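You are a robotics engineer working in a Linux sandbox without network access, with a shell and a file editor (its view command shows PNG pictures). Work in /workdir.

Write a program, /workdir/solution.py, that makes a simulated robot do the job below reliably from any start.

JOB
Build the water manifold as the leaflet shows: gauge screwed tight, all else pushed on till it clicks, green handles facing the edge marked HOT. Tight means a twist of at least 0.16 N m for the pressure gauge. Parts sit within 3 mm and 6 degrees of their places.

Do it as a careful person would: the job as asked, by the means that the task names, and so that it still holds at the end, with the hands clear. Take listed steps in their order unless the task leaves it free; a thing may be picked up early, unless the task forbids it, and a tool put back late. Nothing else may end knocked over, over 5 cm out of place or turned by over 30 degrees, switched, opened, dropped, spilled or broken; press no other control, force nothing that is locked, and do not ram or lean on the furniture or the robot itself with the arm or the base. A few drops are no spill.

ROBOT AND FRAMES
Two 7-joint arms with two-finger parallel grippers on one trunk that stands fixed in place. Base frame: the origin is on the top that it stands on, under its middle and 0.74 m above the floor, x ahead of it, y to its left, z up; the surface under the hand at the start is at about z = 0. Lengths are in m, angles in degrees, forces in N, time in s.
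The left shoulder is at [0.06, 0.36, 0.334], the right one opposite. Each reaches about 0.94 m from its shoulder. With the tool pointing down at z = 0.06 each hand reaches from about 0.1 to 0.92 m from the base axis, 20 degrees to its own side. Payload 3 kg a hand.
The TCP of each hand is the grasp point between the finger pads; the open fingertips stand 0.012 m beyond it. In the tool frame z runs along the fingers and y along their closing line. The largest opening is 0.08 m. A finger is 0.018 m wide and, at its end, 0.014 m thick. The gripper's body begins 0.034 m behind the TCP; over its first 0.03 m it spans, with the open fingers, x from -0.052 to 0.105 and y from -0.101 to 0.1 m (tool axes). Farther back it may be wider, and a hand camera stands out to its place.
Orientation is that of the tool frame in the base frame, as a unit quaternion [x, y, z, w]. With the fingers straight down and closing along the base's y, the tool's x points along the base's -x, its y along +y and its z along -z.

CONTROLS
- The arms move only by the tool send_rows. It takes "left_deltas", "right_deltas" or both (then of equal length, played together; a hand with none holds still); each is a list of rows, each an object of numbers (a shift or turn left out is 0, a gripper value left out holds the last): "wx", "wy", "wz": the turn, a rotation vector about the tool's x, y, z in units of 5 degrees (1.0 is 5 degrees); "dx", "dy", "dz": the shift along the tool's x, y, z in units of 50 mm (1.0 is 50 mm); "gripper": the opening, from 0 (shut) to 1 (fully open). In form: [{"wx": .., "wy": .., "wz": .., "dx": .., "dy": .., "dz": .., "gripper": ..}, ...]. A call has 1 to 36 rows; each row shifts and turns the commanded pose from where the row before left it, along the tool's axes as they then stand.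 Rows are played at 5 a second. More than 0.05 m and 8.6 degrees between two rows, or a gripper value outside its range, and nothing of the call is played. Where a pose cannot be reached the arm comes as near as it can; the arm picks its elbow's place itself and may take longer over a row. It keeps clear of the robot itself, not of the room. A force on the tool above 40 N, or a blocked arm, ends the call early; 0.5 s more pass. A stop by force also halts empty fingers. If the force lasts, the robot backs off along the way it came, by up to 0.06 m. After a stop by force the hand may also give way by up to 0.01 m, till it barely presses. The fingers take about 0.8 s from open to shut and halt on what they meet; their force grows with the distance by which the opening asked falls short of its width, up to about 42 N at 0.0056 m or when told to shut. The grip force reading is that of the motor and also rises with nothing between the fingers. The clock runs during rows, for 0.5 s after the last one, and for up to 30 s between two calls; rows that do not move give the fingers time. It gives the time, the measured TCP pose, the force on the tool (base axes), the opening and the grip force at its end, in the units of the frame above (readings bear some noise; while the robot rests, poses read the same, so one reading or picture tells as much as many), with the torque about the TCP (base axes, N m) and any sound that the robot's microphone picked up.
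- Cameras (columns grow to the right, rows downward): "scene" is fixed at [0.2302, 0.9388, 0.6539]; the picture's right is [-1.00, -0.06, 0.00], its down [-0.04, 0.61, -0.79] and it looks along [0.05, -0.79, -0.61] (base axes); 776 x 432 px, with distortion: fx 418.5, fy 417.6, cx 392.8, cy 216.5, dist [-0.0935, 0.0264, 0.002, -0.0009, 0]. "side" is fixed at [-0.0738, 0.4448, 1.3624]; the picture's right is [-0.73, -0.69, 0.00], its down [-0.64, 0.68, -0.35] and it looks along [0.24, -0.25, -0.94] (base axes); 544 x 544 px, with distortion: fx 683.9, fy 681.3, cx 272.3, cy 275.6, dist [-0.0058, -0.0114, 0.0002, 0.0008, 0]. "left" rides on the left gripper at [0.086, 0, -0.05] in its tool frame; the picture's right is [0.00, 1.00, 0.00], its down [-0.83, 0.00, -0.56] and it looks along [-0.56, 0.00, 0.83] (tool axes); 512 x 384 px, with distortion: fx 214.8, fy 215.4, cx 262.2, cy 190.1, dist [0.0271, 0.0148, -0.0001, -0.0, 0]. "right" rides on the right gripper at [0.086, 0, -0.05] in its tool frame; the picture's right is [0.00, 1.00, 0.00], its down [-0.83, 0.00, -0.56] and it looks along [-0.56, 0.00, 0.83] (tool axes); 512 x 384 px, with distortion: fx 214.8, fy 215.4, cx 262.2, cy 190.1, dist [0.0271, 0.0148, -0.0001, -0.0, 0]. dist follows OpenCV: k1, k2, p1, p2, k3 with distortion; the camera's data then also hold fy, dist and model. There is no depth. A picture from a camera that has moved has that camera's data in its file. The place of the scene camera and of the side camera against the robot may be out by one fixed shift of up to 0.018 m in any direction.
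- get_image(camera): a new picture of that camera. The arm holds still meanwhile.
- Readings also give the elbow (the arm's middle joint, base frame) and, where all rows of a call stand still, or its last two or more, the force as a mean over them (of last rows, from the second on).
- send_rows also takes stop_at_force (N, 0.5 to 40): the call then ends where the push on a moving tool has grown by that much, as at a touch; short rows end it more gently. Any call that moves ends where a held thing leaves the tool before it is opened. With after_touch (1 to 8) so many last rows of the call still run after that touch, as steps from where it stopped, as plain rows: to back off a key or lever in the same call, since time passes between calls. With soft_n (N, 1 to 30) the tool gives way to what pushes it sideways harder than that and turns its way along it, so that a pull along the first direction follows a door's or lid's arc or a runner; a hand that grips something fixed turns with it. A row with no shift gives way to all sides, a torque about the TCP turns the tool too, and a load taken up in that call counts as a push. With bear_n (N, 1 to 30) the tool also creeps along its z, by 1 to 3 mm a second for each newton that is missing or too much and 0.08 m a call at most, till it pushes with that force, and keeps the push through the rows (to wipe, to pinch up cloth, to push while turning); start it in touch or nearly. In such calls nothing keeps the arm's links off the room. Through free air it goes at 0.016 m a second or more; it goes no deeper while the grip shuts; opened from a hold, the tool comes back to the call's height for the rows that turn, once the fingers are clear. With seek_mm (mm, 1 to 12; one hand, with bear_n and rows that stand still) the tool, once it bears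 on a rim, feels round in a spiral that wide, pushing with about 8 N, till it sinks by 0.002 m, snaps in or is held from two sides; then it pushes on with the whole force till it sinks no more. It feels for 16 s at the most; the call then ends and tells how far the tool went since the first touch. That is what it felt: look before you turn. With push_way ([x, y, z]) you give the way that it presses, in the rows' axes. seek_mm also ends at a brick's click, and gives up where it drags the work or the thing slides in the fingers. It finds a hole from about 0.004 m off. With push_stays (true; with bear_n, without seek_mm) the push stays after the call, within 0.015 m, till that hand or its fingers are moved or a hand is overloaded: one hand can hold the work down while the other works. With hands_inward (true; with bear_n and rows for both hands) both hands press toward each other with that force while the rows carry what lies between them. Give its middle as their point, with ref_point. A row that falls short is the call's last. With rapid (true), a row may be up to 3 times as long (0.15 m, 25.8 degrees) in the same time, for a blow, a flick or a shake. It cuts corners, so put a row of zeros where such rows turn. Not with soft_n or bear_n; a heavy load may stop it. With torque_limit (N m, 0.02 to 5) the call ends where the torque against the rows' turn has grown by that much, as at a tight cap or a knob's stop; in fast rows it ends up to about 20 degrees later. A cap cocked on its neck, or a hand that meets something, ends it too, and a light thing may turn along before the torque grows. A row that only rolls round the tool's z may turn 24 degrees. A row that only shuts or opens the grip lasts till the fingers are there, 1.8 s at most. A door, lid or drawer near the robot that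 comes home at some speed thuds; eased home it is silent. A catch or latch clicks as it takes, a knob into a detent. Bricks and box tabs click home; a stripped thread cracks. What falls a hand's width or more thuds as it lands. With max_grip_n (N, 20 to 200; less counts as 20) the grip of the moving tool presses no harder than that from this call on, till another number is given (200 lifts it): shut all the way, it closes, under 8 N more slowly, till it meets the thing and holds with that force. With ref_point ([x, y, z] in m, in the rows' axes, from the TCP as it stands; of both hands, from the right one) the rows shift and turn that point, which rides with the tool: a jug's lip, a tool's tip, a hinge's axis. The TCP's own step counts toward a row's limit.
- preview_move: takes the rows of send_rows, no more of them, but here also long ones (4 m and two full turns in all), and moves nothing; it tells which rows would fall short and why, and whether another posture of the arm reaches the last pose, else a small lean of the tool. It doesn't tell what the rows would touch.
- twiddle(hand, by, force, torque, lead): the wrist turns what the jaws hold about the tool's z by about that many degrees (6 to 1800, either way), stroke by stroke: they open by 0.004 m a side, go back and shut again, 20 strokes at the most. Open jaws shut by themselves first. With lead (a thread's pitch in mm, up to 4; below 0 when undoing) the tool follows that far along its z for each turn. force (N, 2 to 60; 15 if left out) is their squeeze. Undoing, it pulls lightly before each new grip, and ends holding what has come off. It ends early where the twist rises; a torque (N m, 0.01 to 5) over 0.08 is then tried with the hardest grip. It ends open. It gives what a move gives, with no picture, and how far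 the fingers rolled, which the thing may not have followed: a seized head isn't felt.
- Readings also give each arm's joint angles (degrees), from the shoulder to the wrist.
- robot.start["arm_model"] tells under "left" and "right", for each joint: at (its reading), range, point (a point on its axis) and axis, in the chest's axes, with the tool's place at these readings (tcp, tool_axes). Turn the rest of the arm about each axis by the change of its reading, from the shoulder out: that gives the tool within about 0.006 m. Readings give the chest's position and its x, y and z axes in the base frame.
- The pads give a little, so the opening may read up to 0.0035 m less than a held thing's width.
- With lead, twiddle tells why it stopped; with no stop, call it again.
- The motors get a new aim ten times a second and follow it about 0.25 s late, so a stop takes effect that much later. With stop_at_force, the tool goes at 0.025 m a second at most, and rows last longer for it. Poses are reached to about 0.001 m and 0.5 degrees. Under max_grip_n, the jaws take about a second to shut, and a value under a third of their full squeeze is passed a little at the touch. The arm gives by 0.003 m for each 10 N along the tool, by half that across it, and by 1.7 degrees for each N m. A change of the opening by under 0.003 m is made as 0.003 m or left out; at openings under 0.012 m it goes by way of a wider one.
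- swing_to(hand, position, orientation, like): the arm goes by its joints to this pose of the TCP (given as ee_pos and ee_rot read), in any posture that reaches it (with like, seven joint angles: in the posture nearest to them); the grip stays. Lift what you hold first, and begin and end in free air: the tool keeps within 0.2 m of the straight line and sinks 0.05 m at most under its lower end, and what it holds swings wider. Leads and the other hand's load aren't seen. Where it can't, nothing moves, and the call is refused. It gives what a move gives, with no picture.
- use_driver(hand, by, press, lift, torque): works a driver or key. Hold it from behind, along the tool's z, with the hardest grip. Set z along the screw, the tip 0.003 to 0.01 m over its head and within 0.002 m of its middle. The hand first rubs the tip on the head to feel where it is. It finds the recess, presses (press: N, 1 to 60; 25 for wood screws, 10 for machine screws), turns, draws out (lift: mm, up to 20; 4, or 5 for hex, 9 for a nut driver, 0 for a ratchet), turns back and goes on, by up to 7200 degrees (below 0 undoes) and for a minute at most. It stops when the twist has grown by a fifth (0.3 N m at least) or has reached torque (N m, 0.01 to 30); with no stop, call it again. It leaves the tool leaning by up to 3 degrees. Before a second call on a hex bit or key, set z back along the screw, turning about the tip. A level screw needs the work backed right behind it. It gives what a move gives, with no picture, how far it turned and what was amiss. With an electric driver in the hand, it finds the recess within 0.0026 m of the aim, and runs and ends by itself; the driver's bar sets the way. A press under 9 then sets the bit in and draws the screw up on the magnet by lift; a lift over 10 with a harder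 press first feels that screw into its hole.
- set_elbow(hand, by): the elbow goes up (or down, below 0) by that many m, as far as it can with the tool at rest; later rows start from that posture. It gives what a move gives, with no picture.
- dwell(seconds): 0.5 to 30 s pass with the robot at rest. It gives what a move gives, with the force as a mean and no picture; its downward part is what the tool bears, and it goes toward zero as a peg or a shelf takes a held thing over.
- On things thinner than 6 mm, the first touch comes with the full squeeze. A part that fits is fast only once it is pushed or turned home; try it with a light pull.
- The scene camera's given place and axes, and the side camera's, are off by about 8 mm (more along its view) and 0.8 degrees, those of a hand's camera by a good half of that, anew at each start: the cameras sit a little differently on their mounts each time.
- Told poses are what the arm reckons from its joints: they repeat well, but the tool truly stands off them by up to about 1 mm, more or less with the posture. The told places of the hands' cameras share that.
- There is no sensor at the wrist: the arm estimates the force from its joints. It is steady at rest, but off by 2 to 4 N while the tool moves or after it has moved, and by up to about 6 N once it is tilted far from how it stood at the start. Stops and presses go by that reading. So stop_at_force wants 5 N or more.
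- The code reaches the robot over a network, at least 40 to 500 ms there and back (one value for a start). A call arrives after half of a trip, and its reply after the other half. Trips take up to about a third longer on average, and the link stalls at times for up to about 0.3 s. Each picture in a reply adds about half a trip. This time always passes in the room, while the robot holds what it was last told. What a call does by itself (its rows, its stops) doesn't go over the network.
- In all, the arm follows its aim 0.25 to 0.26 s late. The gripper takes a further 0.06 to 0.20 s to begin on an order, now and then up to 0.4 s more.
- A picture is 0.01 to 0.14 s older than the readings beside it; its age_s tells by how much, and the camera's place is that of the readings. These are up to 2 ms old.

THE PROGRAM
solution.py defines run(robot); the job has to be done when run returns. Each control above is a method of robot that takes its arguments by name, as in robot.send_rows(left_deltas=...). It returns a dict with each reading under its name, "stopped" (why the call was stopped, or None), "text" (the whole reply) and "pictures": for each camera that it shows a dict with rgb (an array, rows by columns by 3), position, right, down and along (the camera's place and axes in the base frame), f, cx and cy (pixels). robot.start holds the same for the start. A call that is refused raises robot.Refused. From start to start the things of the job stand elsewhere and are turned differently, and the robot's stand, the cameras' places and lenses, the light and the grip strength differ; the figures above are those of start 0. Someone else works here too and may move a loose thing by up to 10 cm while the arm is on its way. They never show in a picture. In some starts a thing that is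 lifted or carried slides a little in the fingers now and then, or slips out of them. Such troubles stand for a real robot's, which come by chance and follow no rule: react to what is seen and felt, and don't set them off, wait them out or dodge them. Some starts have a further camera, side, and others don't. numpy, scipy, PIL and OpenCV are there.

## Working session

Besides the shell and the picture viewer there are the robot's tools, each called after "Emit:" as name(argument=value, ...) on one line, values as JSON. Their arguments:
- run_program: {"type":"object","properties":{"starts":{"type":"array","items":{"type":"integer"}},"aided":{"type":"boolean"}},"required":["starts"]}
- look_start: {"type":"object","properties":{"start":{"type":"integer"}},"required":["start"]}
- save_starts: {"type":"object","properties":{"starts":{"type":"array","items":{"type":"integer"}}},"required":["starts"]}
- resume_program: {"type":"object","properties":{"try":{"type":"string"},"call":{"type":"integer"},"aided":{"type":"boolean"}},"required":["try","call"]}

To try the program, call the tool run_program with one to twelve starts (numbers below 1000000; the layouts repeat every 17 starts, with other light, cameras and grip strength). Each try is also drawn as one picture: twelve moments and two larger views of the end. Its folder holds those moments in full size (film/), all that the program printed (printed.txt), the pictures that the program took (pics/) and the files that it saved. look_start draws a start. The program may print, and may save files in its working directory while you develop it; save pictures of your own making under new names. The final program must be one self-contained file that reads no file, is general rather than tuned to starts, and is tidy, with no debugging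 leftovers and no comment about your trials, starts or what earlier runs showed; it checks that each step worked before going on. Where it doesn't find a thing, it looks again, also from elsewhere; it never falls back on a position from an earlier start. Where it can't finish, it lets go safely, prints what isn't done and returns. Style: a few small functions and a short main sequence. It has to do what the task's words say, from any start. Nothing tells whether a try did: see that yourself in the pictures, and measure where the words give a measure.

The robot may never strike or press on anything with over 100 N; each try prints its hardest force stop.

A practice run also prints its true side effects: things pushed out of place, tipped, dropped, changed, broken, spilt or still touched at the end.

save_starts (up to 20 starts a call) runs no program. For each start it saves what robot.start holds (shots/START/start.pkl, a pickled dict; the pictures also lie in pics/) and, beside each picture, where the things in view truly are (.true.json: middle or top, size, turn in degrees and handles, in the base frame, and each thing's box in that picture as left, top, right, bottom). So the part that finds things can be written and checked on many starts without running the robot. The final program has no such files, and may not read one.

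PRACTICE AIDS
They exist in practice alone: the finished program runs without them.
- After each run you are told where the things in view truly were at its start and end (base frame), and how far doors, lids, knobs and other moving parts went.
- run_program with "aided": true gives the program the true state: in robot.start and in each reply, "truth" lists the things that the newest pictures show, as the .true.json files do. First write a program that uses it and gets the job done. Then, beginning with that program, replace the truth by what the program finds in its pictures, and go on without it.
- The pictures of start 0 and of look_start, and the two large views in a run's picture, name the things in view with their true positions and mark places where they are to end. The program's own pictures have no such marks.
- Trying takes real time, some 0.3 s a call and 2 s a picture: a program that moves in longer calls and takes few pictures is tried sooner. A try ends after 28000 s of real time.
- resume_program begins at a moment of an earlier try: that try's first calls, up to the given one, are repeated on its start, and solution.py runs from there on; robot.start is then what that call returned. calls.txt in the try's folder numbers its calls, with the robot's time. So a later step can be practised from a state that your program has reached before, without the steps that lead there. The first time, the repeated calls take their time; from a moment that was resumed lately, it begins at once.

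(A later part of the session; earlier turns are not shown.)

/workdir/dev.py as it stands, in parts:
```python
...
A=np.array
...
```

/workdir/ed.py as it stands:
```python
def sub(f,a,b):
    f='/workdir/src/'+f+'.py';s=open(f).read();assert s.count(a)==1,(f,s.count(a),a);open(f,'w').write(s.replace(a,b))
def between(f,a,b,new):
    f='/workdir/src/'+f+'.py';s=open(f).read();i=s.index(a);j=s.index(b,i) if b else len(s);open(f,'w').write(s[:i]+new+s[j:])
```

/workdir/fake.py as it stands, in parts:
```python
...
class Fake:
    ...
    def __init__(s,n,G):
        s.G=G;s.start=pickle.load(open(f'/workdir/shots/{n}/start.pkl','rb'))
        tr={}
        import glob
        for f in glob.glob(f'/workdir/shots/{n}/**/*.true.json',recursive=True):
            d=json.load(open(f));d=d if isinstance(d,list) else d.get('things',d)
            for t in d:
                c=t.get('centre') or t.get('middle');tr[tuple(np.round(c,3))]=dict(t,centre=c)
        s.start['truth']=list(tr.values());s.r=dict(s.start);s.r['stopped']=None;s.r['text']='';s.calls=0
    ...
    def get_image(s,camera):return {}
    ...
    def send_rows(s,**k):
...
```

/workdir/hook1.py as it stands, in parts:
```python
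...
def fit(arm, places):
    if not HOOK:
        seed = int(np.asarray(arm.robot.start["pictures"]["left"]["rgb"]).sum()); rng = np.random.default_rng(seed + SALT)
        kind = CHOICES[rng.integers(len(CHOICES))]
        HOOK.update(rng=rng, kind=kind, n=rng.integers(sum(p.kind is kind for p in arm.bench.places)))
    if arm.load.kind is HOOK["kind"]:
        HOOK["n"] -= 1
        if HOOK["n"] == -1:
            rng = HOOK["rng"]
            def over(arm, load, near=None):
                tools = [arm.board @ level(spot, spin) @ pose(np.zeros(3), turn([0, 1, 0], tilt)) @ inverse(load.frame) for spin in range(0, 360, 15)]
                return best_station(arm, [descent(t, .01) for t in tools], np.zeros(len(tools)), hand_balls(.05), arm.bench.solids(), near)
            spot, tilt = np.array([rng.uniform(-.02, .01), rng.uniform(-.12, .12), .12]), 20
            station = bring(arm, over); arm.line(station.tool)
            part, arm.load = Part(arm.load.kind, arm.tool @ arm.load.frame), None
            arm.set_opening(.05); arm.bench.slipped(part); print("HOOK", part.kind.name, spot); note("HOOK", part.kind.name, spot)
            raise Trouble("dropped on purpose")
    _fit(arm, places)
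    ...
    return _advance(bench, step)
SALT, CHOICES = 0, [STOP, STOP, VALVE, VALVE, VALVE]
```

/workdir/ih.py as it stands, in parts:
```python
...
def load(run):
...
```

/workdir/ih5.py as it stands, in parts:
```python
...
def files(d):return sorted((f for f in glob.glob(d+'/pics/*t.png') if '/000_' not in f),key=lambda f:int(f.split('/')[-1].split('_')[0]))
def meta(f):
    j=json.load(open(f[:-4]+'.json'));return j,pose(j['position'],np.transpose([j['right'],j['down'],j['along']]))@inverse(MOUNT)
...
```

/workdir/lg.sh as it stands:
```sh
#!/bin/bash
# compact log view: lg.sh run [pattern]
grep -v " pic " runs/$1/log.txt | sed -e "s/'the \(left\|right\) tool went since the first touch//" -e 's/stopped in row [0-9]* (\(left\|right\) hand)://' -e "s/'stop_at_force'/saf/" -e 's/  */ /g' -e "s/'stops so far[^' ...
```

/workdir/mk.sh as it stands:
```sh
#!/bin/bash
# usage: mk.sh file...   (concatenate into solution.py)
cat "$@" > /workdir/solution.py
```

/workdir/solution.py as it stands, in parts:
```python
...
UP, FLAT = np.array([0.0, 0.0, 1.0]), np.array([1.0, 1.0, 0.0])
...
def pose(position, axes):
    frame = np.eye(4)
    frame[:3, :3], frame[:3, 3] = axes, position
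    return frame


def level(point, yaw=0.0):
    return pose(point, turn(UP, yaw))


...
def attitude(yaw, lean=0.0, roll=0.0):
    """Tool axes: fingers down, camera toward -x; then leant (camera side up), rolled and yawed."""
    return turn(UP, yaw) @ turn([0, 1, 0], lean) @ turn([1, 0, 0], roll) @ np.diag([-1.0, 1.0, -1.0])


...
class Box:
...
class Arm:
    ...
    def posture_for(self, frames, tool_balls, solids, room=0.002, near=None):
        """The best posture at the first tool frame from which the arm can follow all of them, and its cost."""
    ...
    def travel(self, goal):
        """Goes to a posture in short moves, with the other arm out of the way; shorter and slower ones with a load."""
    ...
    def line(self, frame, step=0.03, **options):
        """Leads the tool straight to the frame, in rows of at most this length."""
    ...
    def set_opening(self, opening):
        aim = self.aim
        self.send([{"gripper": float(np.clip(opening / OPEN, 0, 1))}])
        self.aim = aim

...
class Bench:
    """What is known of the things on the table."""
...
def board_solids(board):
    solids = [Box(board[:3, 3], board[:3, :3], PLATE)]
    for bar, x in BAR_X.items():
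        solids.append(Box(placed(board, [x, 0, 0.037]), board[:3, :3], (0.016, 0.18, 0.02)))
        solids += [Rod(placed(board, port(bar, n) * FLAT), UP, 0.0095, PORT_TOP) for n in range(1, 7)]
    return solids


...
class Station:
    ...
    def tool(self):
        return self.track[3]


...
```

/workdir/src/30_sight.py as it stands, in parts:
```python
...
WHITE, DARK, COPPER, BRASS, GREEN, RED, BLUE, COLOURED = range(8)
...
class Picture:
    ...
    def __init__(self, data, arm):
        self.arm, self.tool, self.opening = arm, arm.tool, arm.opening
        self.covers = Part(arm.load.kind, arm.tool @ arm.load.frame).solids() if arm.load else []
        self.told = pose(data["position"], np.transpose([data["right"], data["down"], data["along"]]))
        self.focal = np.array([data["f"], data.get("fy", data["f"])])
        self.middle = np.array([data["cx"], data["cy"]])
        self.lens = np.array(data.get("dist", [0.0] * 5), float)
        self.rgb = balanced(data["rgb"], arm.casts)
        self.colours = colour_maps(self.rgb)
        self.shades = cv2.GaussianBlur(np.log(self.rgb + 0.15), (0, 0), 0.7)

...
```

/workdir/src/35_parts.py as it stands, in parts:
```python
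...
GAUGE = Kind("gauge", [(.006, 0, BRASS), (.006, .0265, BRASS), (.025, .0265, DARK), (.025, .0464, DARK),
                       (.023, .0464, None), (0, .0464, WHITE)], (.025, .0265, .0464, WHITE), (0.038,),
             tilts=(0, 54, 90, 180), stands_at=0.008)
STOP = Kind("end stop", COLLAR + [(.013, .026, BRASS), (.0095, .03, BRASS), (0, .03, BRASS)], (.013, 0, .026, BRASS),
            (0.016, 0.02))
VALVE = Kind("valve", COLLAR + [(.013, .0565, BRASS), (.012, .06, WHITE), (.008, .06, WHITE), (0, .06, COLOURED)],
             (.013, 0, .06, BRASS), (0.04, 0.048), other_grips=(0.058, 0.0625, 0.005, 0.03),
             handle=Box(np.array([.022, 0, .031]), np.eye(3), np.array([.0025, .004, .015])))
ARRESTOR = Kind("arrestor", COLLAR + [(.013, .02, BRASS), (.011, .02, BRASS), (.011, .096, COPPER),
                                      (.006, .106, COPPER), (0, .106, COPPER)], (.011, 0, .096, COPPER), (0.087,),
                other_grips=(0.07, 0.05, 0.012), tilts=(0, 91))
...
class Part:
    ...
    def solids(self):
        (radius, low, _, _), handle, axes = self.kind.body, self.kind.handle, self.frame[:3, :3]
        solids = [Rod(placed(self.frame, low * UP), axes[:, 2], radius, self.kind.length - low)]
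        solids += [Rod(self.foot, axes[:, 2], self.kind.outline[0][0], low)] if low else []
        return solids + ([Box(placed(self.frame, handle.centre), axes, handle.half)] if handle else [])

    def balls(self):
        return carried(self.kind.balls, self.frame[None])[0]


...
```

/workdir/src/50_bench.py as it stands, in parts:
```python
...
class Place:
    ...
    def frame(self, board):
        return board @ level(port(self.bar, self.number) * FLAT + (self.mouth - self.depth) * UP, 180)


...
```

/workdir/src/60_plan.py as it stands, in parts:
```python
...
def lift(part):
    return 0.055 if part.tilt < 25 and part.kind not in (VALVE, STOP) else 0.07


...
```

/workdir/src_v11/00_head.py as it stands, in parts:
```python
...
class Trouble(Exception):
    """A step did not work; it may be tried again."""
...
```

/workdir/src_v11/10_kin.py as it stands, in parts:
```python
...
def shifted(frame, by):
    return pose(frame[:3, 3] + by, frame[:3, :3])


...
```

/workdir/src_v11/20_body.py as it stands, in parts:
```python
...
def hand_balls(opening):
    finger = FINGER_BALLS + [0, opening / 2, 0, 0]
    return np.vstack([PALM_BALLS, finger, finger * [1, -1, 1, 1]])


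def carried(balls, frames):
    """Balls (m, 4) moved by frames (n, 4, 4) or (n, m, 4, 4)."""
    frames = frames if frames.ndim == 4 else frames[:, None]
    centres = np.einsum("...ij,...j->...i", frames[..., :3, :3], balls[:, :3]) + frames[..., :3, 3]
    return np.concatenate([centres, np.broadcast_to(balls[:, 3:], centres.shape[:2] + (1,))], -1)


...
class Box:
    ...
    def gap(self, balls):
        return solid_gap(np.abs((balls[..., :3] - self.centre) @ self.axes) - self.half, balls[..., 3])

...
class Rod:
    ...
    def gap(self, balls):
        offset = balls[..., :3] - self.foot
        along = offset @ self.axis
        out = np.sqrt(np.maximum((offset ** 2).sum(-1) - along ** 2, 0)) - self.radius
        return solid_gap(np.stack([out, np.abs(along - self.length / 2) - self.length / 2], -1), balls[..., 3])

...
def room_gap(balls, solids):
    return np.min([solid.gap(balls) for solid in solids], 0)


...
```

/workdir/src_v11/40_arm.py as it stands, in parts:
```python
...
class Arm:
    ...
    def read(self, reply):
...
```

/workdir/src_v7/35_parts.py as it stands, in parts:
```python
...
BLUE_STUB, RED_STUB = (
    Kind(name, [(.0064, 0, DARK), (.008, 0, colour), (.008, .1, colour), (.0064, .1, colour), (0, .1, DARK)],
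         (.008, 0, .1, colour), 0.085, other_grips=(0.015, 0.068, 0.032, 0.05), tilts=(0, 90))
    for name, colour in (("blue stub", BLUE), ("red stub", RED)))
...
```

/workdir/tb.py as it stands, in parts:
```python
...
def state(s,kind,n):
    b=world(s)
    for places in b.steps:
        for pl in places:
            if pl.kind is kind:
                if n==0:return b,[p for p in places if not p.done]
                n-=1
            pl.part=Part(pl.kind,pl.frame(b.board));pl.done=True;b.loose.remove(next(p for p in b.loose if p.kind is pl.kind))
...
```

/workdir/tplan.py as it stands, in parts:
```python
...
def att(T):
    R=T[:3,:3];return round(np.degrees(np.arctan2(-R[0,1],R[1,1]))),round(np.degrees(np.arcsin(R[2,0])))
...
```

```bash
cd /workdir && cat > t29.py <<'E'
from tb import *
from ih5 import files,meta
d='runs/048_start3';F=files(d);L=open(d+'/log.txt').read().split('\n')
b,left=state(3,VALVE,3)
for n in(2,5):b.places[0];pl=next(p for p in b.places if p.kind is VALVE and p.bar=='hot' and p.number==n);pl.part=Part(VALVE,pl.frame(b.board))
import re
for call,pos in((522,[303.3,342.5,69.9]),(571,[303.5,343.1,70.3]),(660,[305.3,343.2,70.4])):
    k=[int(m[2]) for l in L if (m:=re.match(r'(\d+) pic (\d+)',l)) and int(m[1])<call][-1]
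    T=meta(F[k-1])[1];T[:3,3]=A(pos)/1e3;print(call,F[k-1],att(T))
    B0=hand_balls(.0422);B=carried(B0,T[None])[0];S=b.fixtures+[s for p in b.places if p.part for s in p.part.solids()]
    G=A([[s.gap(B[i:i+1]) for s in S] for i in range(len(B))])
    for idx in np.argsort(G.ravel())[:4]:
        i,j=np.unravel_index(idx,G.shape);s=S[j];print('  ',round(G[i,j]*1e3,1),B0[i],type(s).__name__,getattr(s,'foot',getattr(s,'centre',0)),B[i,:3])
E
python t29.py
```

```text
522 runs/048_start3/pics/569_right.png (9, 0)
   7.0 [-0.01  -0.069 -0.044  0.01 ] Box [0.341 0.277 0.091] [0.324 0.276 0.114]
   7.6 [-0.01  -0.081 -0.044  0.01 ] Box [0.341 0.277 0.091] [0.325 0.265 0.114]
   8.2 [0.003 0.028 0.005 0.007] Box [0.267 0.19  0.037] [0.296 0.37  0.065]
   9.6 [-0.01  -0.057 -0.044  0.01 ] Box [0.341 0.277 0.091] [0.322 0.287 0.114]
571 runs/048_start3/pics/620_right.png (-170, 0)
   6.0 [ 0.01   0.069 -0.044  0.01 ] Box [0.341 0.277 0.091] [0.325 0.277 0.114]
   6.3 [ 0.01   0.08  -0.044  0.01 ] Box [0.341 0.277 0.091] [0.327 0.265 0.114]
   8.3 [-0.003 -0.028  0.005  0.007] Box [0.267 0.19  0.037] [0.296 0.37  0.065]
   9.0 [ 0.01   0.057 -0.044  0.01 ] Box [0.341 0.277 0.091] [0.323 0.288 0.114]
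660 runs/048_start3/pics/712_right.png (-169, 0)
   3.3 [ 0.01   0.069 -0.044  0.01 ] Box [0.341 0.277 0.091] [0.328 0.277 0.114]
   3.6 [ 0.01   0.08  -0.044  0.01 ] Box [0.341 0.277 0.091] [0.33  0.266 0.114]
   6.8 [ 0.01   0.057 -0.044  0.01 ] Box [0.341 0.277 0.091] [0.326 0.289 0.114]
   9.4 [-0.003 -0.028  0.005  0.007] Box [0.267 0.19  0.037] [0.297 0.37  0.065]
```

```bash
cd /workdir && python - <<'E'
import pickle,numpy as np
L=pickle.load(open('leaf.pkl','rb'));c,R,h=L[3]
open('p9.py','w').write(f'''
def run(robot):
    b=Bench(robot);b.unseen=[];arm=b.arms["left"]
    for a in b.arms.values():a.board=level(np.array([.315,.19,0]))
    b.fixtures=board_solids(b.board)+[Box(np.array({list(map(float,c))}),np.array({np.array(R).tolist()}),{tuple(map(float,h))}),Box(np.array([.285,.555,0]),np.eye(3),(.08,.05,.1))]
    j,_=arm.posture_for([pose([.39,.39,.12],attitude(0))],hand_balls(0),b.solids());arm.travel(j);arm.set_opening(0)
    for side in(1,-1):
      for yt in(.069,.045):
        o=[]
        for w in(.014,.018,.021,.024,.027,.030,.033):
            p=np.array([.363+side*(.008+w),.335+yt,.056]);arm.line(pose(p+.01*UP,attitude(0)));arm.line(pose(p,attitude(0)))
            r=arm.line(pose(p-.022*UP,attitude(0)),step=.001,stop_at_force=6)
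            o.append("w%.1f %s%.1f"%(abs(arm.tool[0,3]-.363)*1e3-8,"z" if r["stopped"] else "free",arm.tool[2,3]*1e3));arm.line(pose(p+.01*UP,attitude(0)))
        print("tool +x side" if side>0 else "tool -x side",yt," | ".join(o))
''')
E
./mk.sh src/[0-8]*.py p9.py; sed -i 's/^\( *\)note\(_[a-z]*\)\?(.*/\1pass/' solution.py; python -c "import ast;ast.parse(open('solution.py').read())"
```

```text
(no output)
```

Emit:
run_program(starts=[3], aided=true)

```text
start 3: the program ran to its end; ended at 249 s after 116 calls; force stops 1, the hardest at 40 N; side effects: none; picture: runs/049_start3/film.png
truly, at the start (base frame, m): copper hammer arrestor middle [0.235, -0.195, 0.053], turned -98.0 degrees; green-handled valve middle [0.12, -0.017, 0.03], turned -90.0 degrees; red pipe stub middle [0.23, 0.58, 0.05], turned -90.0 degrees; brass end stop middle [0.209, 0.446, 0.015], turned -64.0 degrees; green-handled valve middle [0.222, -0.116, 0.03], turned -102.0 degrees; red pipe stub middle [0.285, 0.53, 0.05], turned -90.0 degrees; green-handled valve middle [0.28, -0.053, 0.03], turned -90.0 degrees; red pipe stub middle [0.34, 0.58, 0.05], turned -90.0 degrees; brass end stop middle [0.299, 0.441, 0.015], turned -99.0 degrees; copper hammer arrestor middle [0.3, -0.195, 0.053], turned -98.0 degrees; green-handled valve middle [0.208, -0.047, 0.03], turned -125.0 degrees; blue pipe stub middle [0.23, 0.53, 0.05], turned -90.0 degrees; green-handled valve middle [0.485, -0.02, 0.03], turned -54.0 degrees; blue pipe stub middle [0.285, 0.58, 0.05], turned -90.0 degrees; green-handled valve middle [0.483, -0.095, 0.03], turned -128.0 degrees; blue pipe stub middle [0.34, 0.53, 0.05], turned -90.0 degrees
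truly, at the end (base frame, m): copper hammer arrestor middle [0.235, -0.195, 0.053], turned -98.0 degrees; green-handled valve middle [0.12, -0.017, 0.03], turned -90.0 degrees; red pipe stub middle [0.23, 0.58, 0.05], turned -90.0 degrees; brass end stop middle [0.209, 0.446, 0.015], turned -64.0 degrees; green-handled valve middle [0.222, -0.116, 0.03], turned -102.0 degrees; red pipe stub middle [0.285, 0.53, 0.05], turned -90.0 degrees; green-handled valve middle [0.28, -0.053, 0.03], turned -90.0 degrees; red pipe stub middle [0.34, 0.58, 0.05], turned -90.0 degrees; brass end stop middle [0.299, 0.441, 0.015], turned -99.0 degrees; copper hammer arrestor middle [0.3, -0.195, 0.053], turned -98.0 degrees; green-handled valve middle [0.208, -0.047, 0.03], turned -125.0 degrees; blue pipe stub middle [0.23, 0.53, 0.05], turned -90.0 degrees; green-handled valve middle [0.485, -0.02, 0.03], turned -54.0 degrees; blue pipe stub middle [0.285, 0.58, 0.05], turned -90.0 degrees; green-handled valve middle [0.483, -0.095, 0.03], turned -128.0 degrees; blue pipe stub middle [0.34, 0.53, 0.05], turned -90.0 degrees
tool +x side 0.069 w14.3 z44.4 | w17.8 free34.3 | w20.9 free34.0 | w24.2 free33.8 | w26.7 free34.4 | w29.9 free33.9 | w33.4 free33.8
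tool +x side 0.045 w14.1 z54.3 | w17.7 free34.1 | w20.8 free34.4 | w23.9 free34.6 | w26.9 free34.5 | w29.5 free34.6 | w32.7 free34.4
tool -x side 0.069 w13.8 z43.4 | w18.0 free34.4 | w21.3 free34.1 | w24.3 free34.5 | w27.2 free34.3 | w29.8 free34.4 | w33.0 free34.0
tool -x side 0.045 w14.8 z47.9 | w17.9 free34.4 | w20.6 free34.2 | w23.6 free34.0 | w26.2 free34.1 | w29.5 free34.6 | w32.7 free34.2
```

```bash
cd /workdir && cat > solution.py <<'E'
import numpy as np
def run(robot):
    def p(r):print(np.round(np.array(r["right_ee_pos"])*1e3,1),r["right_force"],r["right_wrist_torque"],r["right_joint angles"],r["stopped"])
    p(robot.start)
    p(robot.send_rows(right_deltas=[{"dz":.37}]*3))
    for k in range(7):p(robot.send_rows(right_deltas=[{"dz":.05},{"dx":0.},{"dx":0.}]))
    for c in("right","scene"):robot.get_image(camera=c)
E
```

```text
(no output)
```

Emit:
resume_program(try="048_start3", call=521, aided=true)

```text
start 3: the program ran to its end; ended at 1190 s after 10 calls; force stops 0; side effects: manifold cold valve2 is still touched; picture: runs/050_start3/film.png
truly, at the start (base frame, m): copper hammer arrestor middle [0.235, -0.195, 0.053], turned -98.0 degrees; green-handled valve middle [0.12, -0.017, 0.03], turned -90.0 degrees; red pipe stub middle [0.23, 0.58, 0.05], turned -90.0 degrees; brass end stop middle [0.209, 0.446, 0.015], turned -64.0 degrees; green-handled valve middle [0.222, -0.116, 0.03], turned -102.0 degrees; red pipe stub middle [0.285, 0.53, 0.05], turned -90.0 degrees; green-handled valve middle [0.28, -0.053, 0.03], turned -90.0 degrees; red pipe stub middle [0.34, 0.58, 0.05], turned -90.0 degrees; brass end stop middle [0.299, 0.441, 0.015], turned -99.0 degrees; copper hammer arrestor middle [0.3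, -0.195, 0.053], turned -98.0 degrees; green-handled valve middle [0.208, -0.047, 0.03], turned -125.0 degrees; blue pipe stub middle [0.23, 0.53, 0.05], turned -90.0 degrees; green-handled valve middle [0.485, -0.02, 0.03], turned -54.0 degrees; blue pipe stub middle [0.285, 0.58, 0.05], turned -90.0 degrees; green-handled valve middle [0.483, -0.095, 0.03], turned -128.0 degrees; blue pipe stub middle [0.34, 0.53, 0.05], turned -90.0 degrees
truly, at the end (base frame, m): copper hammer arrestor middle [0.235, -0.195, 0.053], turned -98.0 degrees; green-handled valve middle [0.357, 0.161, 0.09], turned -89.0 degrees; red pipe stub middle [0.23, 0.58, 0.05], turned -90.0 degrees; brass end stop middle [0.267, 0.045, 0.075], turned -154.0 degrees; green-handled valve middle [0.261, 0.103, 0.09], turned -89.0 degrees; red pipe stub middle [0.285, 0.53, 0.05], turned -90.0 degrees; green-handled valve middle [0.261, 0.277, 0.09], turned -90.0 degrees; red pipe stub middle [0.341, 0.58, 0.05], turned -101.0 degrees; brass end stop middle [0.267, 0.219, 0.075], turned -158.0 degrees; copper hammer arrestor middle [0.3, -0.195, 0.053], turned -98.0 degrees; green-handled valve middle [0.358, 0.219, 0.09], turned -90.0 degrees; blue pipe stub middle [0.23, 0.53, 0.05], turned -90.0 degrees; green-handled valve middle [0.356, 0.277, 0.09], turned -90.0 degrees; blue pipe stub middle [0.285, 0.58, 0.05], turned -90.0 degrees; green-handled valve middle [0.309, 0.34, 0.048], turned 67.0 degrees; blue pipe stub middle [0.34, 0.53, 0.05], turned -90.0 degrees
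[303.1 342.4 127.8] [-1.3, -0.2, 0.2] [0.09, 0.08, -0.16] [39.4, 60.9, 48.7, 73.1, -46.2, 65.9, 76.6] None
[303.8 343.2  72.8] [-0.2, 1.5, -0.5] [0.03, 0.01, -0.17] [41.3, 65.4, 45.4, 71.7, -47.5, 61.8, 76.8] None
[304.  342.9  70.8] [-0.7, 1.0, -0.9] [0.06, -0.01, -0.29] [41.4, 65.5, 45.3, 71.7, -47.6, 61.6, 76.8] None
[303.7 342.6  70.3] [-1.4, -0.1, 5.0] [-0.27, -0.27, -0.16] [41.6, 65.5, 45.1, 71.5, -47.6, 61.9, 76.7] None
[303.9 342.7  69.7] [-2.0, -1.3, 8.0] [-0.46, -0.41, -0.26] [41.9, 65.6, 44.9, 71.3, -47.6, 62.2, 76.8] None
[304.2 342.7  69.2] [-2.9, -2.4, 11.0] [-0.62, -0.67, -0.37] [42.1, 65.6, 44.7, 71.0, -47.7, 62.4, 77.1] None
[304.2 342.7  68.6] [-3.0, -2.7, 14.2] [-0.82, -0.79, -0.4] [42.4, 65.6, 44.5, 70.7, -47.7, 62.7, 77.2] None
[304.2 343.2  67.8] [-3.5, -2.9, 17.6] [-1.02, -0.81, -0.58] [42.8, 65.7, 44.3, 70.3, -47.7, 63.0, 77.4] None
[304.1 343.   67.2] [-3.5, -4.2, 21.7] [-1.26, -0.9, -0.69] [43.2, 65.8, 44.0, 70.0, -47.8, 63.4, 77.6] None
```

```bash
cd /workdir && python - <<'E'
from ed import sub
sub('70_work','''    arm.line(shifted(tool, lift(part) * UP))
    try:''','''    if room_gap(carried(hand_balls(opening), tool[None]), arm.bench.solids(but=part))[0] < 0:
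        raise Trouble("the %s stands a little differently, and needs another grasp" % part.kind.name)
    arm.line(shifted(tool, lift(part) * UP))
    try:''')
E
for r in 14 8 6; do echo == $r; ./lg.sh 048_start$r "^## (fit|stick|put|followed|TROUBLE|odd|hover|HOOK)|limit" 170 | awk '/HOOK/{f=1} f' | grep -v "odd \[\]" | grep -vE "hover valve 0\.[0-9]+ \[.* -0\.[0-9]+ 0\. \]|^## fit"| cut -c4- | head -24; done
```

```text
== 14
HOOK valve [-0.004 -0.075 0.12 ]
TROUBLE dropped on purpose 
odd [('ed valve', [0.303, 0.081, 0.034], -170.0, 90), ('ipe stub', [0.452, 0.579, 0.008], -131.0, 90)]
stick right arrestor
hover arrestor 0.485 [ 0.3 -0.193 0. ] | est [ 299.7 -194.4 0. ] 90.0 true arrestor [ 300. -195. 53.] -98.0 0
followed [0.303 0.083 0.033] 0.389 | est [309.4 85.2 35.7] 264.0 true ed valve [303. 54. 32.] 179.0 90
followed [0.309 0.055 0.036] 0.485 | est [309. 58.8 32.7] 268.4 true ed valve [303. 26. 32.] 177.0 90
followed [0.309 0.029 0.033] 0.476 | est [309.8 31.1 32. ] 255.5 true ed valve [298. 0. 30.] -12.0 90
put down [ 0.3 -0.194 0. ] 0.035
followed [ 0.3 -0.194 0. ] 0.477 | est [ 299.9 -194.1 0. ] 90.0 true arrestor [ 300. -195. 53.] -80.0 0
hover valve 0.42 [0.31 0.031 0.032] | est [308.3 30.1 32. ] 259.9 true ed valve [298. 0. 30.] -12.0 90
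put down [0.513 0.391 0. ] 0.23
followed [0.513 0.391 0. ] 0.154 | est [517.6 381.1 0. ] 62.0 true ed valve [506. 379. 30.] -87.0 0
TROUBLE the valve is not where it was 
odd [('ipe stub', [0.452, 0.579, 0.008], -131.0, 90)]
hover valve 0.404 [ 0.511 0.379 -0. ] | est [510.9 379.7 -0. ] -89.3 true ed valve [506. 379. 30.] -87.0 0
== 8
HOOK valve [-0.017 0.047 0.12 ]
TROUBLE dropped on purpose 
odd [('ed valve', [0.307, 0.264, 0.029], -176.0, 90)]
odd [('ed valve', [0.307, 0.264, 0.029], -176.0, 90)]
stick right arrestor
hover arrestor 0.452 [ 0.301 -0.194 0. ] | est [ 301.2 -194.7 0. ] 90.0 true arrestor [ 300. -195. 53.] -98.0 0
followed [0.316 0.264 0.034] 0.392 | est [313.9 262.7 33.9] -85.2 true ed valve [305. 293. 29.] -174.0 90
followed [0.314 0.293 0.034] 0.349 | est [313.9 294.1 28.1] -85.1 true ed valve [304. 322. 29.] -176.0 90
followed [0.314 0.324 0.028] 0.398 | est [312.3 324. 30.6] -84.0 true ed valve [303. 353. 29.] -175.0 90
followed [0.312 0.354 0.031] 0.479 | est [311.5 354. 30.3] -85.4 true ed valve [302. 383. 29.] -176.0 90
put down [ 0.301 -0.195 0. ] 0.137
followed [ 0.301 -0.195 0. ] 0.459 | est [ 300.3 -195.4 0. ] 90.0 true arrestor [ 300. -195. 53.] -79.0 0
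hover valve 0.399 [0.311 0.354 0.03 ] | est [310.5 356.7 30.3] -86.9 true ed valve [302. 383. 29.] -176.0 90
put down [0.174 0.13 0.013] 90.0
odd [('ed valve', [0.147, 0.133, 0.011], -110.0, 90)]
hover valve 0.422 [0.178 0.128 0.013] | est [179.1 128. 13. ] -19.7 true ed valve [147. 133. 11.] -110.0 90
put down [ 0.519 -0.219 0.013] 90.0
odd [('ed valve', [0.49, -0.203, 0.011], -130.0, 90)]
hover valve 0.26 [ 0.517 -0.218 0.013] | est [ 516.6 -216.9 13. ] -39.6 true ed valve [ 490. -203. 11.] -130.0 90
== 6
HOOK valve [0.002 0.092 0.12 ]
TROUBLE dropped on purpose 
odd [('ed valve', [0.3, 0.311, 0.037], -8.0, 90)]
hover valve 0.424 [ 0.16 -0.127 -0. ] | est [ 161.6 -127.1 -0. ] 241.7 true ed valve [ 156. -124. 30.] -117.0 0
hover valve 0.398 [0.102 0.019 0. ] | est [102.6 18.7 0. ] 232.7 true ed valve [99. 22. 30.] -129.0 0
stick right arrestor
hover arrestor 0.469 [ 0.3 -0.194 0. ] | est [ 299.5 -194.9 0. ] 90.0 true arrestor [ 300. -195. 53.] -98.0 0
followed [0.297 0.31 0.031] 0.431 | est [298.7 310.2 29.2] -88.9 true ed valve [300. 340. 37.] -4.0 90
followed [0.299 0.34 0.029] 0.452 | est [299.3 339.7 27.6] -87.4 true ed valve [302. 369. 37.] -5.0 90
put down [ 0.299 -0.195 0. ] 0.052
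followed [ 0.299 -0.195 0. ] 0.481 | est [ 298.7 -194.8 0. ] 90.0 true arrestor [ 300. -195. 53.] -78.0 0
hover valve 0.386 [0.299 0.34 0.028] | est [303.2 338.6 27.6] -83.4 true ed valve [302. 369. 37.] -5.0 90
put down [0.464 0.58 0. ] 0.145
followed [0.464 0.58 0. ] 0.56 | est [462.6 576.3 0. ] -25.1 true ed valve [461. 571. 30.] -23.0 0
hover valve 0.427 [0.463 0.576 0. ] | est [462.9 576.4 0. ] -25.0 true ed valve [461. 571. 30.] -23.0 0
```

```bash
cd /workdir && python - <<'E'
s=open('hook1.py').read()
s=s.replace('hand_balls(.05), arm.bench','np.vstack([hand_balls(.07), load.balls()]), arm.bench').replace('arm.set_opening(.05)','arm.set_opening(arm.opening + .02)')
s=s.replace('''            spot, tilt = np.array([rng.uniform(-.02, .01), rng.uniform(-.12, .12), .12]), 20
''','''            tilt = 15
            ys = {GAUGE: (-.19, -.1), ARRESTOR: (-.18, .12)}.get(arm.load.kind, (-.08, .18))
            for z in np.arange(.125, .26, .005):
                spot = np.array([rng.uniform(-.08, .08), rng.uniform(*ys), z])
                if over(arm, arm.load): break
''')
s=s.replace('SALT, CHOICES = 0, [STOP, STOP, VALVE, VALVE, VALVE]','SALT, CHOICES = 1, [GAUGE, ARRESTOR, ARRESTOR, BLUE_STUB, RED_STUB, STOP, VALVE]')
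s=s.replace('seed = int(np.asarray(arm.robot.start["pictures"]["left"]["rgb"]).sum())','seed = int(1e4 * abs(arm.robot.start["pictures"]["left"]["f"]))')
open('hook1.py','w').write(s)
import pickle,numpy as np,os
names='GAUGE ARRESTOR ARRESTOR BLUE RED STOP VALVE'.split()
for n in range(17):
    st=pickle.load(open(f'shots/{n}/start.pkl','rb'));print(n,names[np.random.default_rng(int(1e4*st['pictures']['left']['f'])+1).integers(7)],end='; ')
E
./mk.sh src/[0-9]*.py hook1.py
```

```text
0 BLUE; 1 BLUE; 2 BLUE; 3 BLUE; 4 BLUE; 5 BLUE; 6 BLUE; 7 BLUE; 8 BLUE; 9 BLUE; 10 BLUE; 11 BLUE; 12 BLUE; 13 BLUE; 14 BLUE; 15 BLUE; 16 BLUE; 
```

```bash
cd /workdir && python - <<'E'
s=open('hook1.py').read()
s=s.replace('seed = int(1e4 * abs(arm.robot.start["pictures"]["left"]["f"]))','seed = int(1e3 * np.abs(arm.robot.start["pictures"]["scene"]["position"]).sum() + 1e3 * np.abs(arm.robot.start["right_ee_pos"]).sum())')
open('hook1.py','w').write(s)
import pickle,numpy as np,os
names='GAUGE ARRESTOR ARRESTOR BLUE RED STOP VALVE'.split()
for n in range(17):
    st=pickle.load(open(f'shots/{n}/start.pkl','rb'));seed=int(1e3*np.abs(st['pictures']['scene']['position']).sum()+1e3*np.abs(st['right_ee_pos']).sum());print(n,seed,names[np.random.default_rng(seed+1).integers(7)],end='; ')
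E
./mk.sh src/[0-9]*.py hook1.py
```

```text
0 2722 ARRESTOR; 1 2754 ARRESTOR; 2 2562 ARRESTOR; 3 2670 VALVE; 4 2630 RED; 5 4412 ARRESTOR; 6 2658 RED; 7 3642 ARRESTOR; 8 2845 VALVE; 9 2727 VALVE; 10 3025 ARRESTOR; 11 3458 STOP; 12 2821 ARRESTOR; 13 4236 BLUE; 14 2748 BLUE; 15 4297 GAUGE; 16 3698 GAUGE; 
```

Emit:
run_program(starts=[0,4,7,12,13,15], aided=true)

```text
start 0: the program ran to its end; ended at 1830 s after 798 calls; force stops 0; side effects: none; picture: runs/051_start0/film.png
truly, at the start (base frame, m): copper hammer arrestor middle [0.235, -0.195, 0.053], turned -98.0 degrees; green-handled valve middle [0.144, -0.061, 0.03], turned -78.0 degrees; red pipe stub middle [0.23, 0.58, 0.05], turned -90.0 degrees; brass end stop middle [0.167, 0.455, 0.015], turned -112.0 degrees; green-handled valve middle [0.167, -0.128, 0.03], turned -65.0 degrees; red pipe stub middle [0.285, 0.53, 0.05], turned -90.0 degrees; green-handled valve middle [0.234, -0.092, 0.03], turned -103.0 degrees; red pipe stub middle [0.34, 0.58, 0.05], turned -90.0 degrees; brass end stop middle [0.266, 0.434, 0.015], turned -106.0 degrees; copper hammer arrestor middle [0.3, -0.195, 0.053], turned -98.0 degrees; green-handled valve middle [0.294, -0.106, 0.03], turned -69.0 degrees; blue pipe stub middle [0.23, 0.53, 0.05], turned -90.0 degrees; green-handled valve middle [0.302, -0.047, 0.03], turned -84.0 degrees; blue pipe stub middle [0.285, 0.58, 0.05], turned -90.0 degrees; green-handled valve middle [0.368, -0.067, 0.03], turned -73.0 degrees; blue pipe stub middle [0.34, 0.53, 0.05], turned -90.0 degrees
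truly, at the end (base frame, m): copper hammer arrestor middle [0.267, 0.335, 0.113], turned -76.0 degrees; green-handled valve middle [0.357, 0.277, 0.09], turned -89.0 degrees; red pipe stub middle [0.23, 0.58, 0.05], turned -90.0 degrees; brass end stop middle [0.267, 0.219, 0.075], turned 4.0 degrees; green-handled valve middle [0.261, 0.161, 0.091], turned -90.0 degrees; red pipe stub middle [0.285, 0.53, 0.05], turned -90.0 degrees; green-handled valve middle [0.358, 0.161, 0.091], turned -89.0 degrees; red pipe stub middle [0.34, 0.58, 0.05], turned -80.0 degrees; brass end stop middle [0.267, 0.045, 0.075], turned 134.0 degrees; copper hammer arrestor middle [0.363, 0.335, 0.113], turned -99.0 degrees; green-handled valve middle [0.261, 0.277, 0.09], turned -89.0 degrees; blue pipe stub middle [0.23, 0.53, 0.05], turned -90.0 degrees; green-handled valve middle [0.261, 0.103, 0.09], turned -92.0 degrees; blue pipe stub middle [0.285, 0.58, 0.05], turned -90.0 degrees; green-handled valve middle [0.357, 0.219, 0.09], turned -92.0 degrees; blue pipe stub middle [0.34, 0.529, 0.05], turned -111.0 degrees
Setback: the valve slipped out of the right hand
Setback: the valve stands a little differently, and needs another grasp
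HOOK arrestor [-0.04  -0.102  0.125]
Setback: dropped on purpose
Setback: the left hand met something
Setback: the arrestor stands a little differently, and needs another grasp
Setback: the arrestor is not where it was
Setback: the arrestor is not where it was
Not done: blue stub on cold port 2, blue stub on cold port 3, blue stub on cold port 4, red stub on hot port 2, red stub on hot port 4, red stub on hot port 5

start 4: the program ran to its end; ended at 1863 s after 828 calls; force stops 0; side effects: none; picture: runs/051_start4/film.png
truly, at the start (base frame, m): copper hammer arrestor middle [0.235, -0.195, 0.053], turned -98.0 degrees; green-handled valve middle [0.145, 0.018, 0.03], turned -81.0 degrees; red pipe stub middle [0.23, 0.58, 0.05], turned -90.0 degrees; brass end stop middle [0.23, 0.459, 0.015], turned -110.0 degrees; green-handled valve middle [0.216, -0.117, 0.03], turned -88.0 degrees; red pipe stub middle [0.285, 0.53, 0.05], turned -90.0 degrees; green-handled valve middle [0.239, -0.07, 0.03], turned -103.0 degrees; red pipe stub middle [0.34, 0.58, 0.05], turned -90.0 degrees; brass end stop middle [0.295, 0.431, 0.015], turned -83.0 degrees; copper hammer arrestor middle [0.3, -0.195, 0.053], turned -98.0 degrees; green-handled valve middle [0.31, -0.133, 0.03], turned -86.0 degrees; blue pipe stub middle [0.23, 0.53, 0.05], turned -90.0 degrees; green-handled valve middle [0.403, -0.05, 0.03], turned -77.0 degrees; blue pipe stub middle [0.285, 0.58, 0.05], turned -90.0 degrees; green-handled valve middle [0.303, -0.063, 0.03], turned -68.0 degrees; blue pipe stub middle [0.34, 0.53, 0.05], turned -90.0 degrees
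truly, at the end (base frame, m): copper hammer arrestor middle [0.267, 0.335, 0.113], turned -128.0 degrees; green-handled valve middle [0.357, 0.161, 0.09], turned -91.0 degrees; red pipe stub middle [0.266, 0.161, 0.15], turned -120.0 degrees; brass end stop middle [0.267, 0.045, 0.075], turned 146.0 degrees; green-handled valve middle [0.261, 0.103, 0.09], turned -92.0 degrees; red pipe stub middle [0.267, 0.278, 0.15], turned -120.0 degrees; green-handled valve middle [0.261, 0.161, 0.09], turned -89.0 degrees; red pipe stub middle [0.225, 0.18, 0.026], turned 169.0 degrees; brass end stop middle [0.363, 0.103, 0.075], turned -113.0 degrees; copper hammer arrestor middle [0.363, 0.335, 0.113], turned -99.0 degrees; green-handled valve middle [0.261, 0.277, 0.09], turned -90.0 degrees; blue pipe stub middle [0.362, 0.161, 0.15], turned -135.0 degrees; green-handled valve middle [0.357, 0.277, 0.09], turned -88.0 degrees; blue pipe stub middle [0.362, 0.219, 0.15], turned -150.0 degrees; green-handled valve middle [0.357, 0.219, 0.09], turned -91.0 degrees; blue pipe stub middle [0.363, 0.278, 0.15], turned -150.0 degrees
Setback: the end stop slipped out of the left hand
HOOK red stub [-0.073  0.089  0.125]
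Setback: dropped on purpose
Setback: the red stub is not where it was
Setback: the red stub is not where it was
Setback: the red stub is not where it was
Setback: the red stub is not where it was
Setback: the red stub is not where it was
Setback: the red stub is not where it was
Not done: red stub on hot port 5

start 7: the program ran to its end; ended at 1044 s after 328 calls; force stops 0; side effects: none; picture: runs/051_start7/film.png
truly, at the start (base frame, m): copper hammer arrestor middle [0.235, -0.195, 0.053], turned -98.0 degrees; green-handled valve middle [0.096, 0.025, 0.03], turned -71.0 degrees; red pipe stub middle [0.23, 0.58, 0.05], turned -90.0 degrees; brass end stop middle [0.201, 0.446, 0.015], turned -130.0 degrees; green-handled valve middle [0.109, -0.105, 0.03], turned -117.0 degrees; red pipe stub middle [0.285, 0.53, 0.05], turned -90.0 degrees; green-handled valve middle [0.193, -0.052, 0.03], turned -121.0 degrees; red pipe stub middle [0.34, 0.58, 0.05], turned -90.0 degrees; brass end stop middle [0.26, 0.455, 0.015], turned -63.0 degrees; copper hammer arrestor middle [0.3, -0.195, 0.053], turned -98.0 degrees; green-handled valve middle [0.291, -0.058, 0.03], turned -77.0 degrees; blue pipe stub middle [0.23, 0.53, 0.05], turned -90.0 degrees; green-handled valve middle [0.392, -0.058, 0.03], turned -89.0 degrees; blue pipe stub middle [0.285, 0.58, 0.05], turned -90.0 degrees; green-handled valve middle [0.282, -0.12, 0.03], turned -68.0 degrees; blue pipe stub middle [0.34, 0.53, 0.05], turned -90.0 degrees
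truly, at the end (base frame, m): copper hammer arrestor middle [0.235, -0.195, 0.053], turned -98.0 degrees; green-handled valve middle [0.096, 0.025, 0.03], turned -71.0 degrees; red pipe stub middle [0.23, 0.58, 0.05], turned -90.0 degrees; brass end stop middle [0.201, 0.446, 0.015], turned -130.0 degrees; green-handled valve middle [0.109, -0.105, 0.03], turned -117.0 degrees; red pipe stub middle [0.285, 0.53, 0.05], turned -90.0 degrees; green-handled valve middle [0.193, -0.052, 0.03], turned -121.0 degrees; red pipe stub middle [0.34, 0.58, 0.05], turned -90.0 degrees; brass end stop middle [0.26, 0.455, 0.015], turned -63.0 degrees; copper hammer arrestor middle [0.3, -0.195, 0.053], turned -98.0 degrees; green-handled valve middle [0.291, -0.058, 0.03], turned -77.0 degrees; blue pipe stub middle [0.23, 0.53, 0.05], turned -90.0 degrees; green-handled valve middle [0.392, -0.058, 0.03], turned -89.0 degrees; blue pipe stub middle [0.285, 0.58, 0.05], turned -90.0 degrees; green-handled valve middle [0.282, -0.12, 0.03], turned -68.0 degrees; blue pipe stub middle [0.34, 0.53, 0.05], turned -90.0 degrees
Setback: the gauge slipped out of the left hand
Setback: the gauge is not where it was
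Setback: the gauge is not where it was
Setback: the gauge is not where it was
Setback: the gauge is not where it was
Setback: the gauge is not where it was
Setback: the gauge is not where it was
Not done: gauge on cold port 6, end stop on cold port 5, end stop on hot port 3, end stop on hot port 6, valve on cold port 2, valve on cold port 3, valve on cold port 4, valve on hot port 2, valve on hot port 4, valve on hot port 5, arrestor on cold port 1, arrestor on hot port 1, blue stub on cold port 2, blue stub on cold port 3, blue stub on cold port 4, red stub on hot port 2, red stub on hot port 4, red stub on hot port 5

start 12: the program ran to its end; ended at 2319 s after 1055 calls; force stops 0; side effects: none; picture: runs/051_start12/film.png
truly, at the start (base frame, m): copper hammer arrestor middle [0.235, -0.195, 0.053], turned -98.0 degrees; green-handled valve middle [0.126, -0.051, 0.03], turned -126.0 degrees; red pipe stub middle [0.23, 0.58, 0.05], turned -90.0 degrees; brass end stop middle [0.211, 0.472, 0.015], turned -86.0 degrees; green-handled valve middle [0.2, -0.096, 0.03], turned -104.0 degrees; red pipe stub middle [0.285, 0.53, 0.05], turned -90.0 degrees; green-handled valve middle [0.263, -0.067, 0.03], turned -96.0 degrees; red pipe stub middle [0.34, 0.58, 0.05], turned -90.0 degrees; brass end stop middle [0.281, 0.437, 0.015], turned -62.0 degrees; copper hammer arrestor middle [0.3, -0.195, 0.053], turned -98.0 degrees; green-handled valve middle [0.263, -0.123, 0.03], turned -119.0 degrees; blue pipe stub middle [0.23, 0.53, 0.05], turned -90.0 degrees; green-handled valve middle [0.455, -0.075, 0.03], turned -122.0 degrees; blue pipe stub middle [0.285, 0.58, 0.05], turned -90.0 degrees; green-handled valve middle [0.351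, -0.092, 0.03], turned -83.0 degrees; blue pipe stub middle [0.34, 0.53, 0.05], turned -90.0 degrees
truly, at the end (base frame, m): copper hammer arrestor middle [0.267, 0.335, 0.113], turned 39.0 degrees; green-handled valve middle [0.358, 0.219, 0.091], turned -90.0 degrees; red pipe stub middle [0.23, 0.58, 0.05], turned -90.0 degrees; brass end stop middle [0.267, 0.219, 0.075], turned -58.0 degrees; green-handled valve middle [0.262, 0.103, 0.091], turned -90.0 degrees; red pipe stub middle [0.285, 0.53, 0.05], turned -90.0 degrees; green-handled valve middle [0.261, 0.277, 0.09], turned -91.0 degrees; red pipe stub middle [0.465, 0.482, 0.05], turned -112.0 degrees; brass end stop middle [0.267, 0.045, 0.075], turned 163.0 degrees; copper hammer arrestor middle [0.363, 0.335, 0.113], turned -98.0 degrees; green-handled valve middle [0.261, 0.161, 0.09], turned -91.0 degrees; blue pipe stub middle [0.23, 0.53, 0.05], turned -90.0 degrees; green-handled valve middle [0.358, 0.161, 0.09], turned -90.0 degrees; blue pipe stub middle [0.285, 0.58, 0.05], turned -90.0 degrees; green-handled valve middle [0.357, 0.277, 0.09], turned -90.0 degrees; blue pipe stub middle [0.34, 0.53, 0.05], turned -90.0 degrees
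HOOK arrestor [0.049 0.094 0.125]
Setback: dropped on purpose
Setback: the red stub does not go into its rack
Setback: the arrestor is not where it was
Not done: blue stub on cold port 2, blue stub on cold port 3, blue stub on cold port 4, red stub on hot port 2, red stub on hot port 4, red stub on hot port 5

start 13: the program ran to its end; ended at 1463 s after 767 calls; force stops 0; side effects: none; picture: runs/051_start13/film.png
truly, at the start (base frame, m): copper hammer arrestor middle [0.235, -0.195, 0.053], turned -98.0 degrees; green-handled valve middle [0.144, -0.025, 0.03], turned -121.0 degrees; red pipe stub middle [0.23, 0.58, 0.05], turned -90.0 degrees; brass end stop middle [0.16, 0.459, 0.015], turned -124.0 degrees; green-handled valve middle [0.093, -0.085, 0.03], turned -89.0 degrees; red pipe stub middle [0.285, 0.53, 0.05], turned -90.0 degrees; green-handled valve middle [0.306, -0.055, 0.03], turned -69.0 degrees; red pipe stub middle [0.34, 0.58, 0.05], turned -90.0 degrees; brass end stop middle [0.284, 0.469, 0.015], turned -65.0 degrees; copper hammer arrestor middle [0.3, -0.195, 0.053], turned -98.0 degrees; green-handled valve middle [0.217, -0.066, 0.03], turned -116.0 degrees; blue pipe stub middle [0.23, 0.53, 0.05], turned -90.0 degrees; green-handled valve middle [0.477, 0.044, 0.03], turned -105.0 degrees; blue pipe stub middle [0.285, 0.58, 0.05], turned -90.0 degrees; green-handled valve middle [0.399, -0.096, 0.03], turned -99.0 degrees; blue pipe stub middle [0.34, 0.53, 0.05], turned -90.0 degrees
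truly, at the end (base frame, m): copper hammer arrestor middle [0.267, 0.335, 0.113], turned -113.0 degrees; green-handled valve middle [0.261, 0.103, 0.091], turned -89.0 degrees; red pipe stub middle [0.23, 0.58, 0.05], turned -90.0 degrees; brass end stop middle [0.267, 0.219, 0.075], turned -2.0 degrees; green-handled valve middle [0.261, 0.161, 0.09], turned -89.0 degrees; red pipe stub middle [0.285, 0.53, 0.05], turned -90.0 degrees; green-handled valve middle [0.357, 0.219, 0.09], turned -89.0 degrees; red pipe stub middle [0.34, 0.58, 0.05], turned -100.0 degrees; brass end stop middle [0.267, 0.045, 0.075], turned 25.0 degrees; copper hammer arrestor middle [0.363, 0.335, 0.113], turned -98.0 degrees; green-handled valve middle [0.357, 0.161, 0.09], turned -89.0 degrees; blue pipe stub middle [0.363, 0.219, 0.15], turned -165.0 degrees; green-handled valve middle [0.261, 0.277, 0.09], turned -90.0 degrees; blue pipe stub middle [0.364, 0.161, 0.15], turned 12.0 degrees; green-handled valve middle [0.357, 0.277, 0.09], turned -91.0 degrees; blue pipe stub middle [0.363, 0.277, 0.15], turned -150.0 degrees
Setback: the valve slipped out of the left hand
HOOK blue stub [ 0.074 -0.049  0.125]
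Setback: dropped on purpose
Not done: red stub on hot port 2, red stub on hot port 4, red stub on hot port 5

start 15: the program ran to its end; ended at 710 s after 286 calls; force stops 0; side effects: none; picture: runs/051_start15/film.png
truly, at the start (base frame, m): copper hammer arrestor middle [0.235, -0.195, 0.053], turned -98.0 degrees; green-handled valve middle [0.164, 0.002, 0.03], turned -85.0 degrees; red pipe stub middle [0.23, 0.58, 0.05], turned -90.0 degrees; brass end stop middle [0.17, 0.349, 0.015], turned -100.0 degrees; green-handled valve middle [0.223, -0.103, 0.03], turned -98.0 degrees; red pipe stub middle [0.285, 0.53, 0.05], turned -90.0 degrees; green-handled valve middle [0.265, -0.049, 0.03], turned -78.0 degrees; red pipe stub middle [0.34, 0.58, 0.05], turned -90.0 degrees; brass end stop middle [0.416, 0.477, 0.015], turned -66.0 degrees; copper hammer arrestor middle [0.3, -0.195, 0.053], turned -98.0 degrees; green-handled valve middle [0.172, -0.052, 0.03], turned -79.0 degrees; blue pipe stub middle [0.23, 0.53, 0.05], turned -90.0 degrees; green-handled valve middle [0.326, -0.072, 0.03], turned -95.0 degrees; blue pipe stub middle [0.285, 0.58, 0.05], turned -90.0 degrees; green-handled valve middle [0.369, -0.122, 0.03], turned -102.0 degrees; blue pipe stub middle [0.34, 0.53, 0.05], turned -90.0 degrees
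truly, at the end (base frame, m): copper hammer arrestor middle [0.235, -0.195, 0.053], turned -98.0 degrees; green-handled valve middle [0.164, 0.002, 0.03], turned -85.0 degrees; red pipe stub middle [0.23, 0.58, 0.05], turned -90.0 degrees; brass end stop middle [0.17, 0.349, 0.015], turned -100.0 degrees; green-handled valve middle [0.223, -0.103, 0.03], turned -98.0 degrees; red pipe stub middle [0.285, 0.53, 0.05], turned -90.0 degrees; green-handled valve middle [0.265, -0.049, 0.03], turned -78.0 degrees; red pipe stub middle [0.34, 0.58, 0.05], turned -90.0 degrees; brass end stop middle [0.416, 0.477, 0.015], turned -66.0 degrees; copper hammer arrestor middle [0.3, -0.195, 0.053], turned -98.0 degrees; green-handled valve middle [0.172, -0.052, 0.03], turned -79.0 degrees; blue pipe stub middle [0.23, 0.53, 0.05], turned -90.0 degrees; green-handled valve middle [0.326, -0.072, 0.03], turned -95.0 degrees; blue pipe stub middle [0.285, 0.58, 0.05], turned -90.0 degrees; green-handled valve middle [0.369, -0.122, 0.03], turned -102.0 degrees; blue pipe stub middle [0.34, 0.53, 0.05], turned -90.0 degrees
HOOK gauge [-0.027 -0.143  0.125]
Setback: dropped on purpose
Not done: end stop on cold port 5, end stop on hot port 3, end stop on hot port 6, valve on cold port 2, valve on cold port 3, valve on cold port 4, valve on hot port 2, valve on hot port 4, valve on hot port 5, arrestor on cold port 1, arrestor on hot port 1, blue stub on cold port 2, blue stub on cold port 3, blue stub on cold port 4, red stub on hot port 2, red stub on hot port 4, red stub on hot port 5
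```

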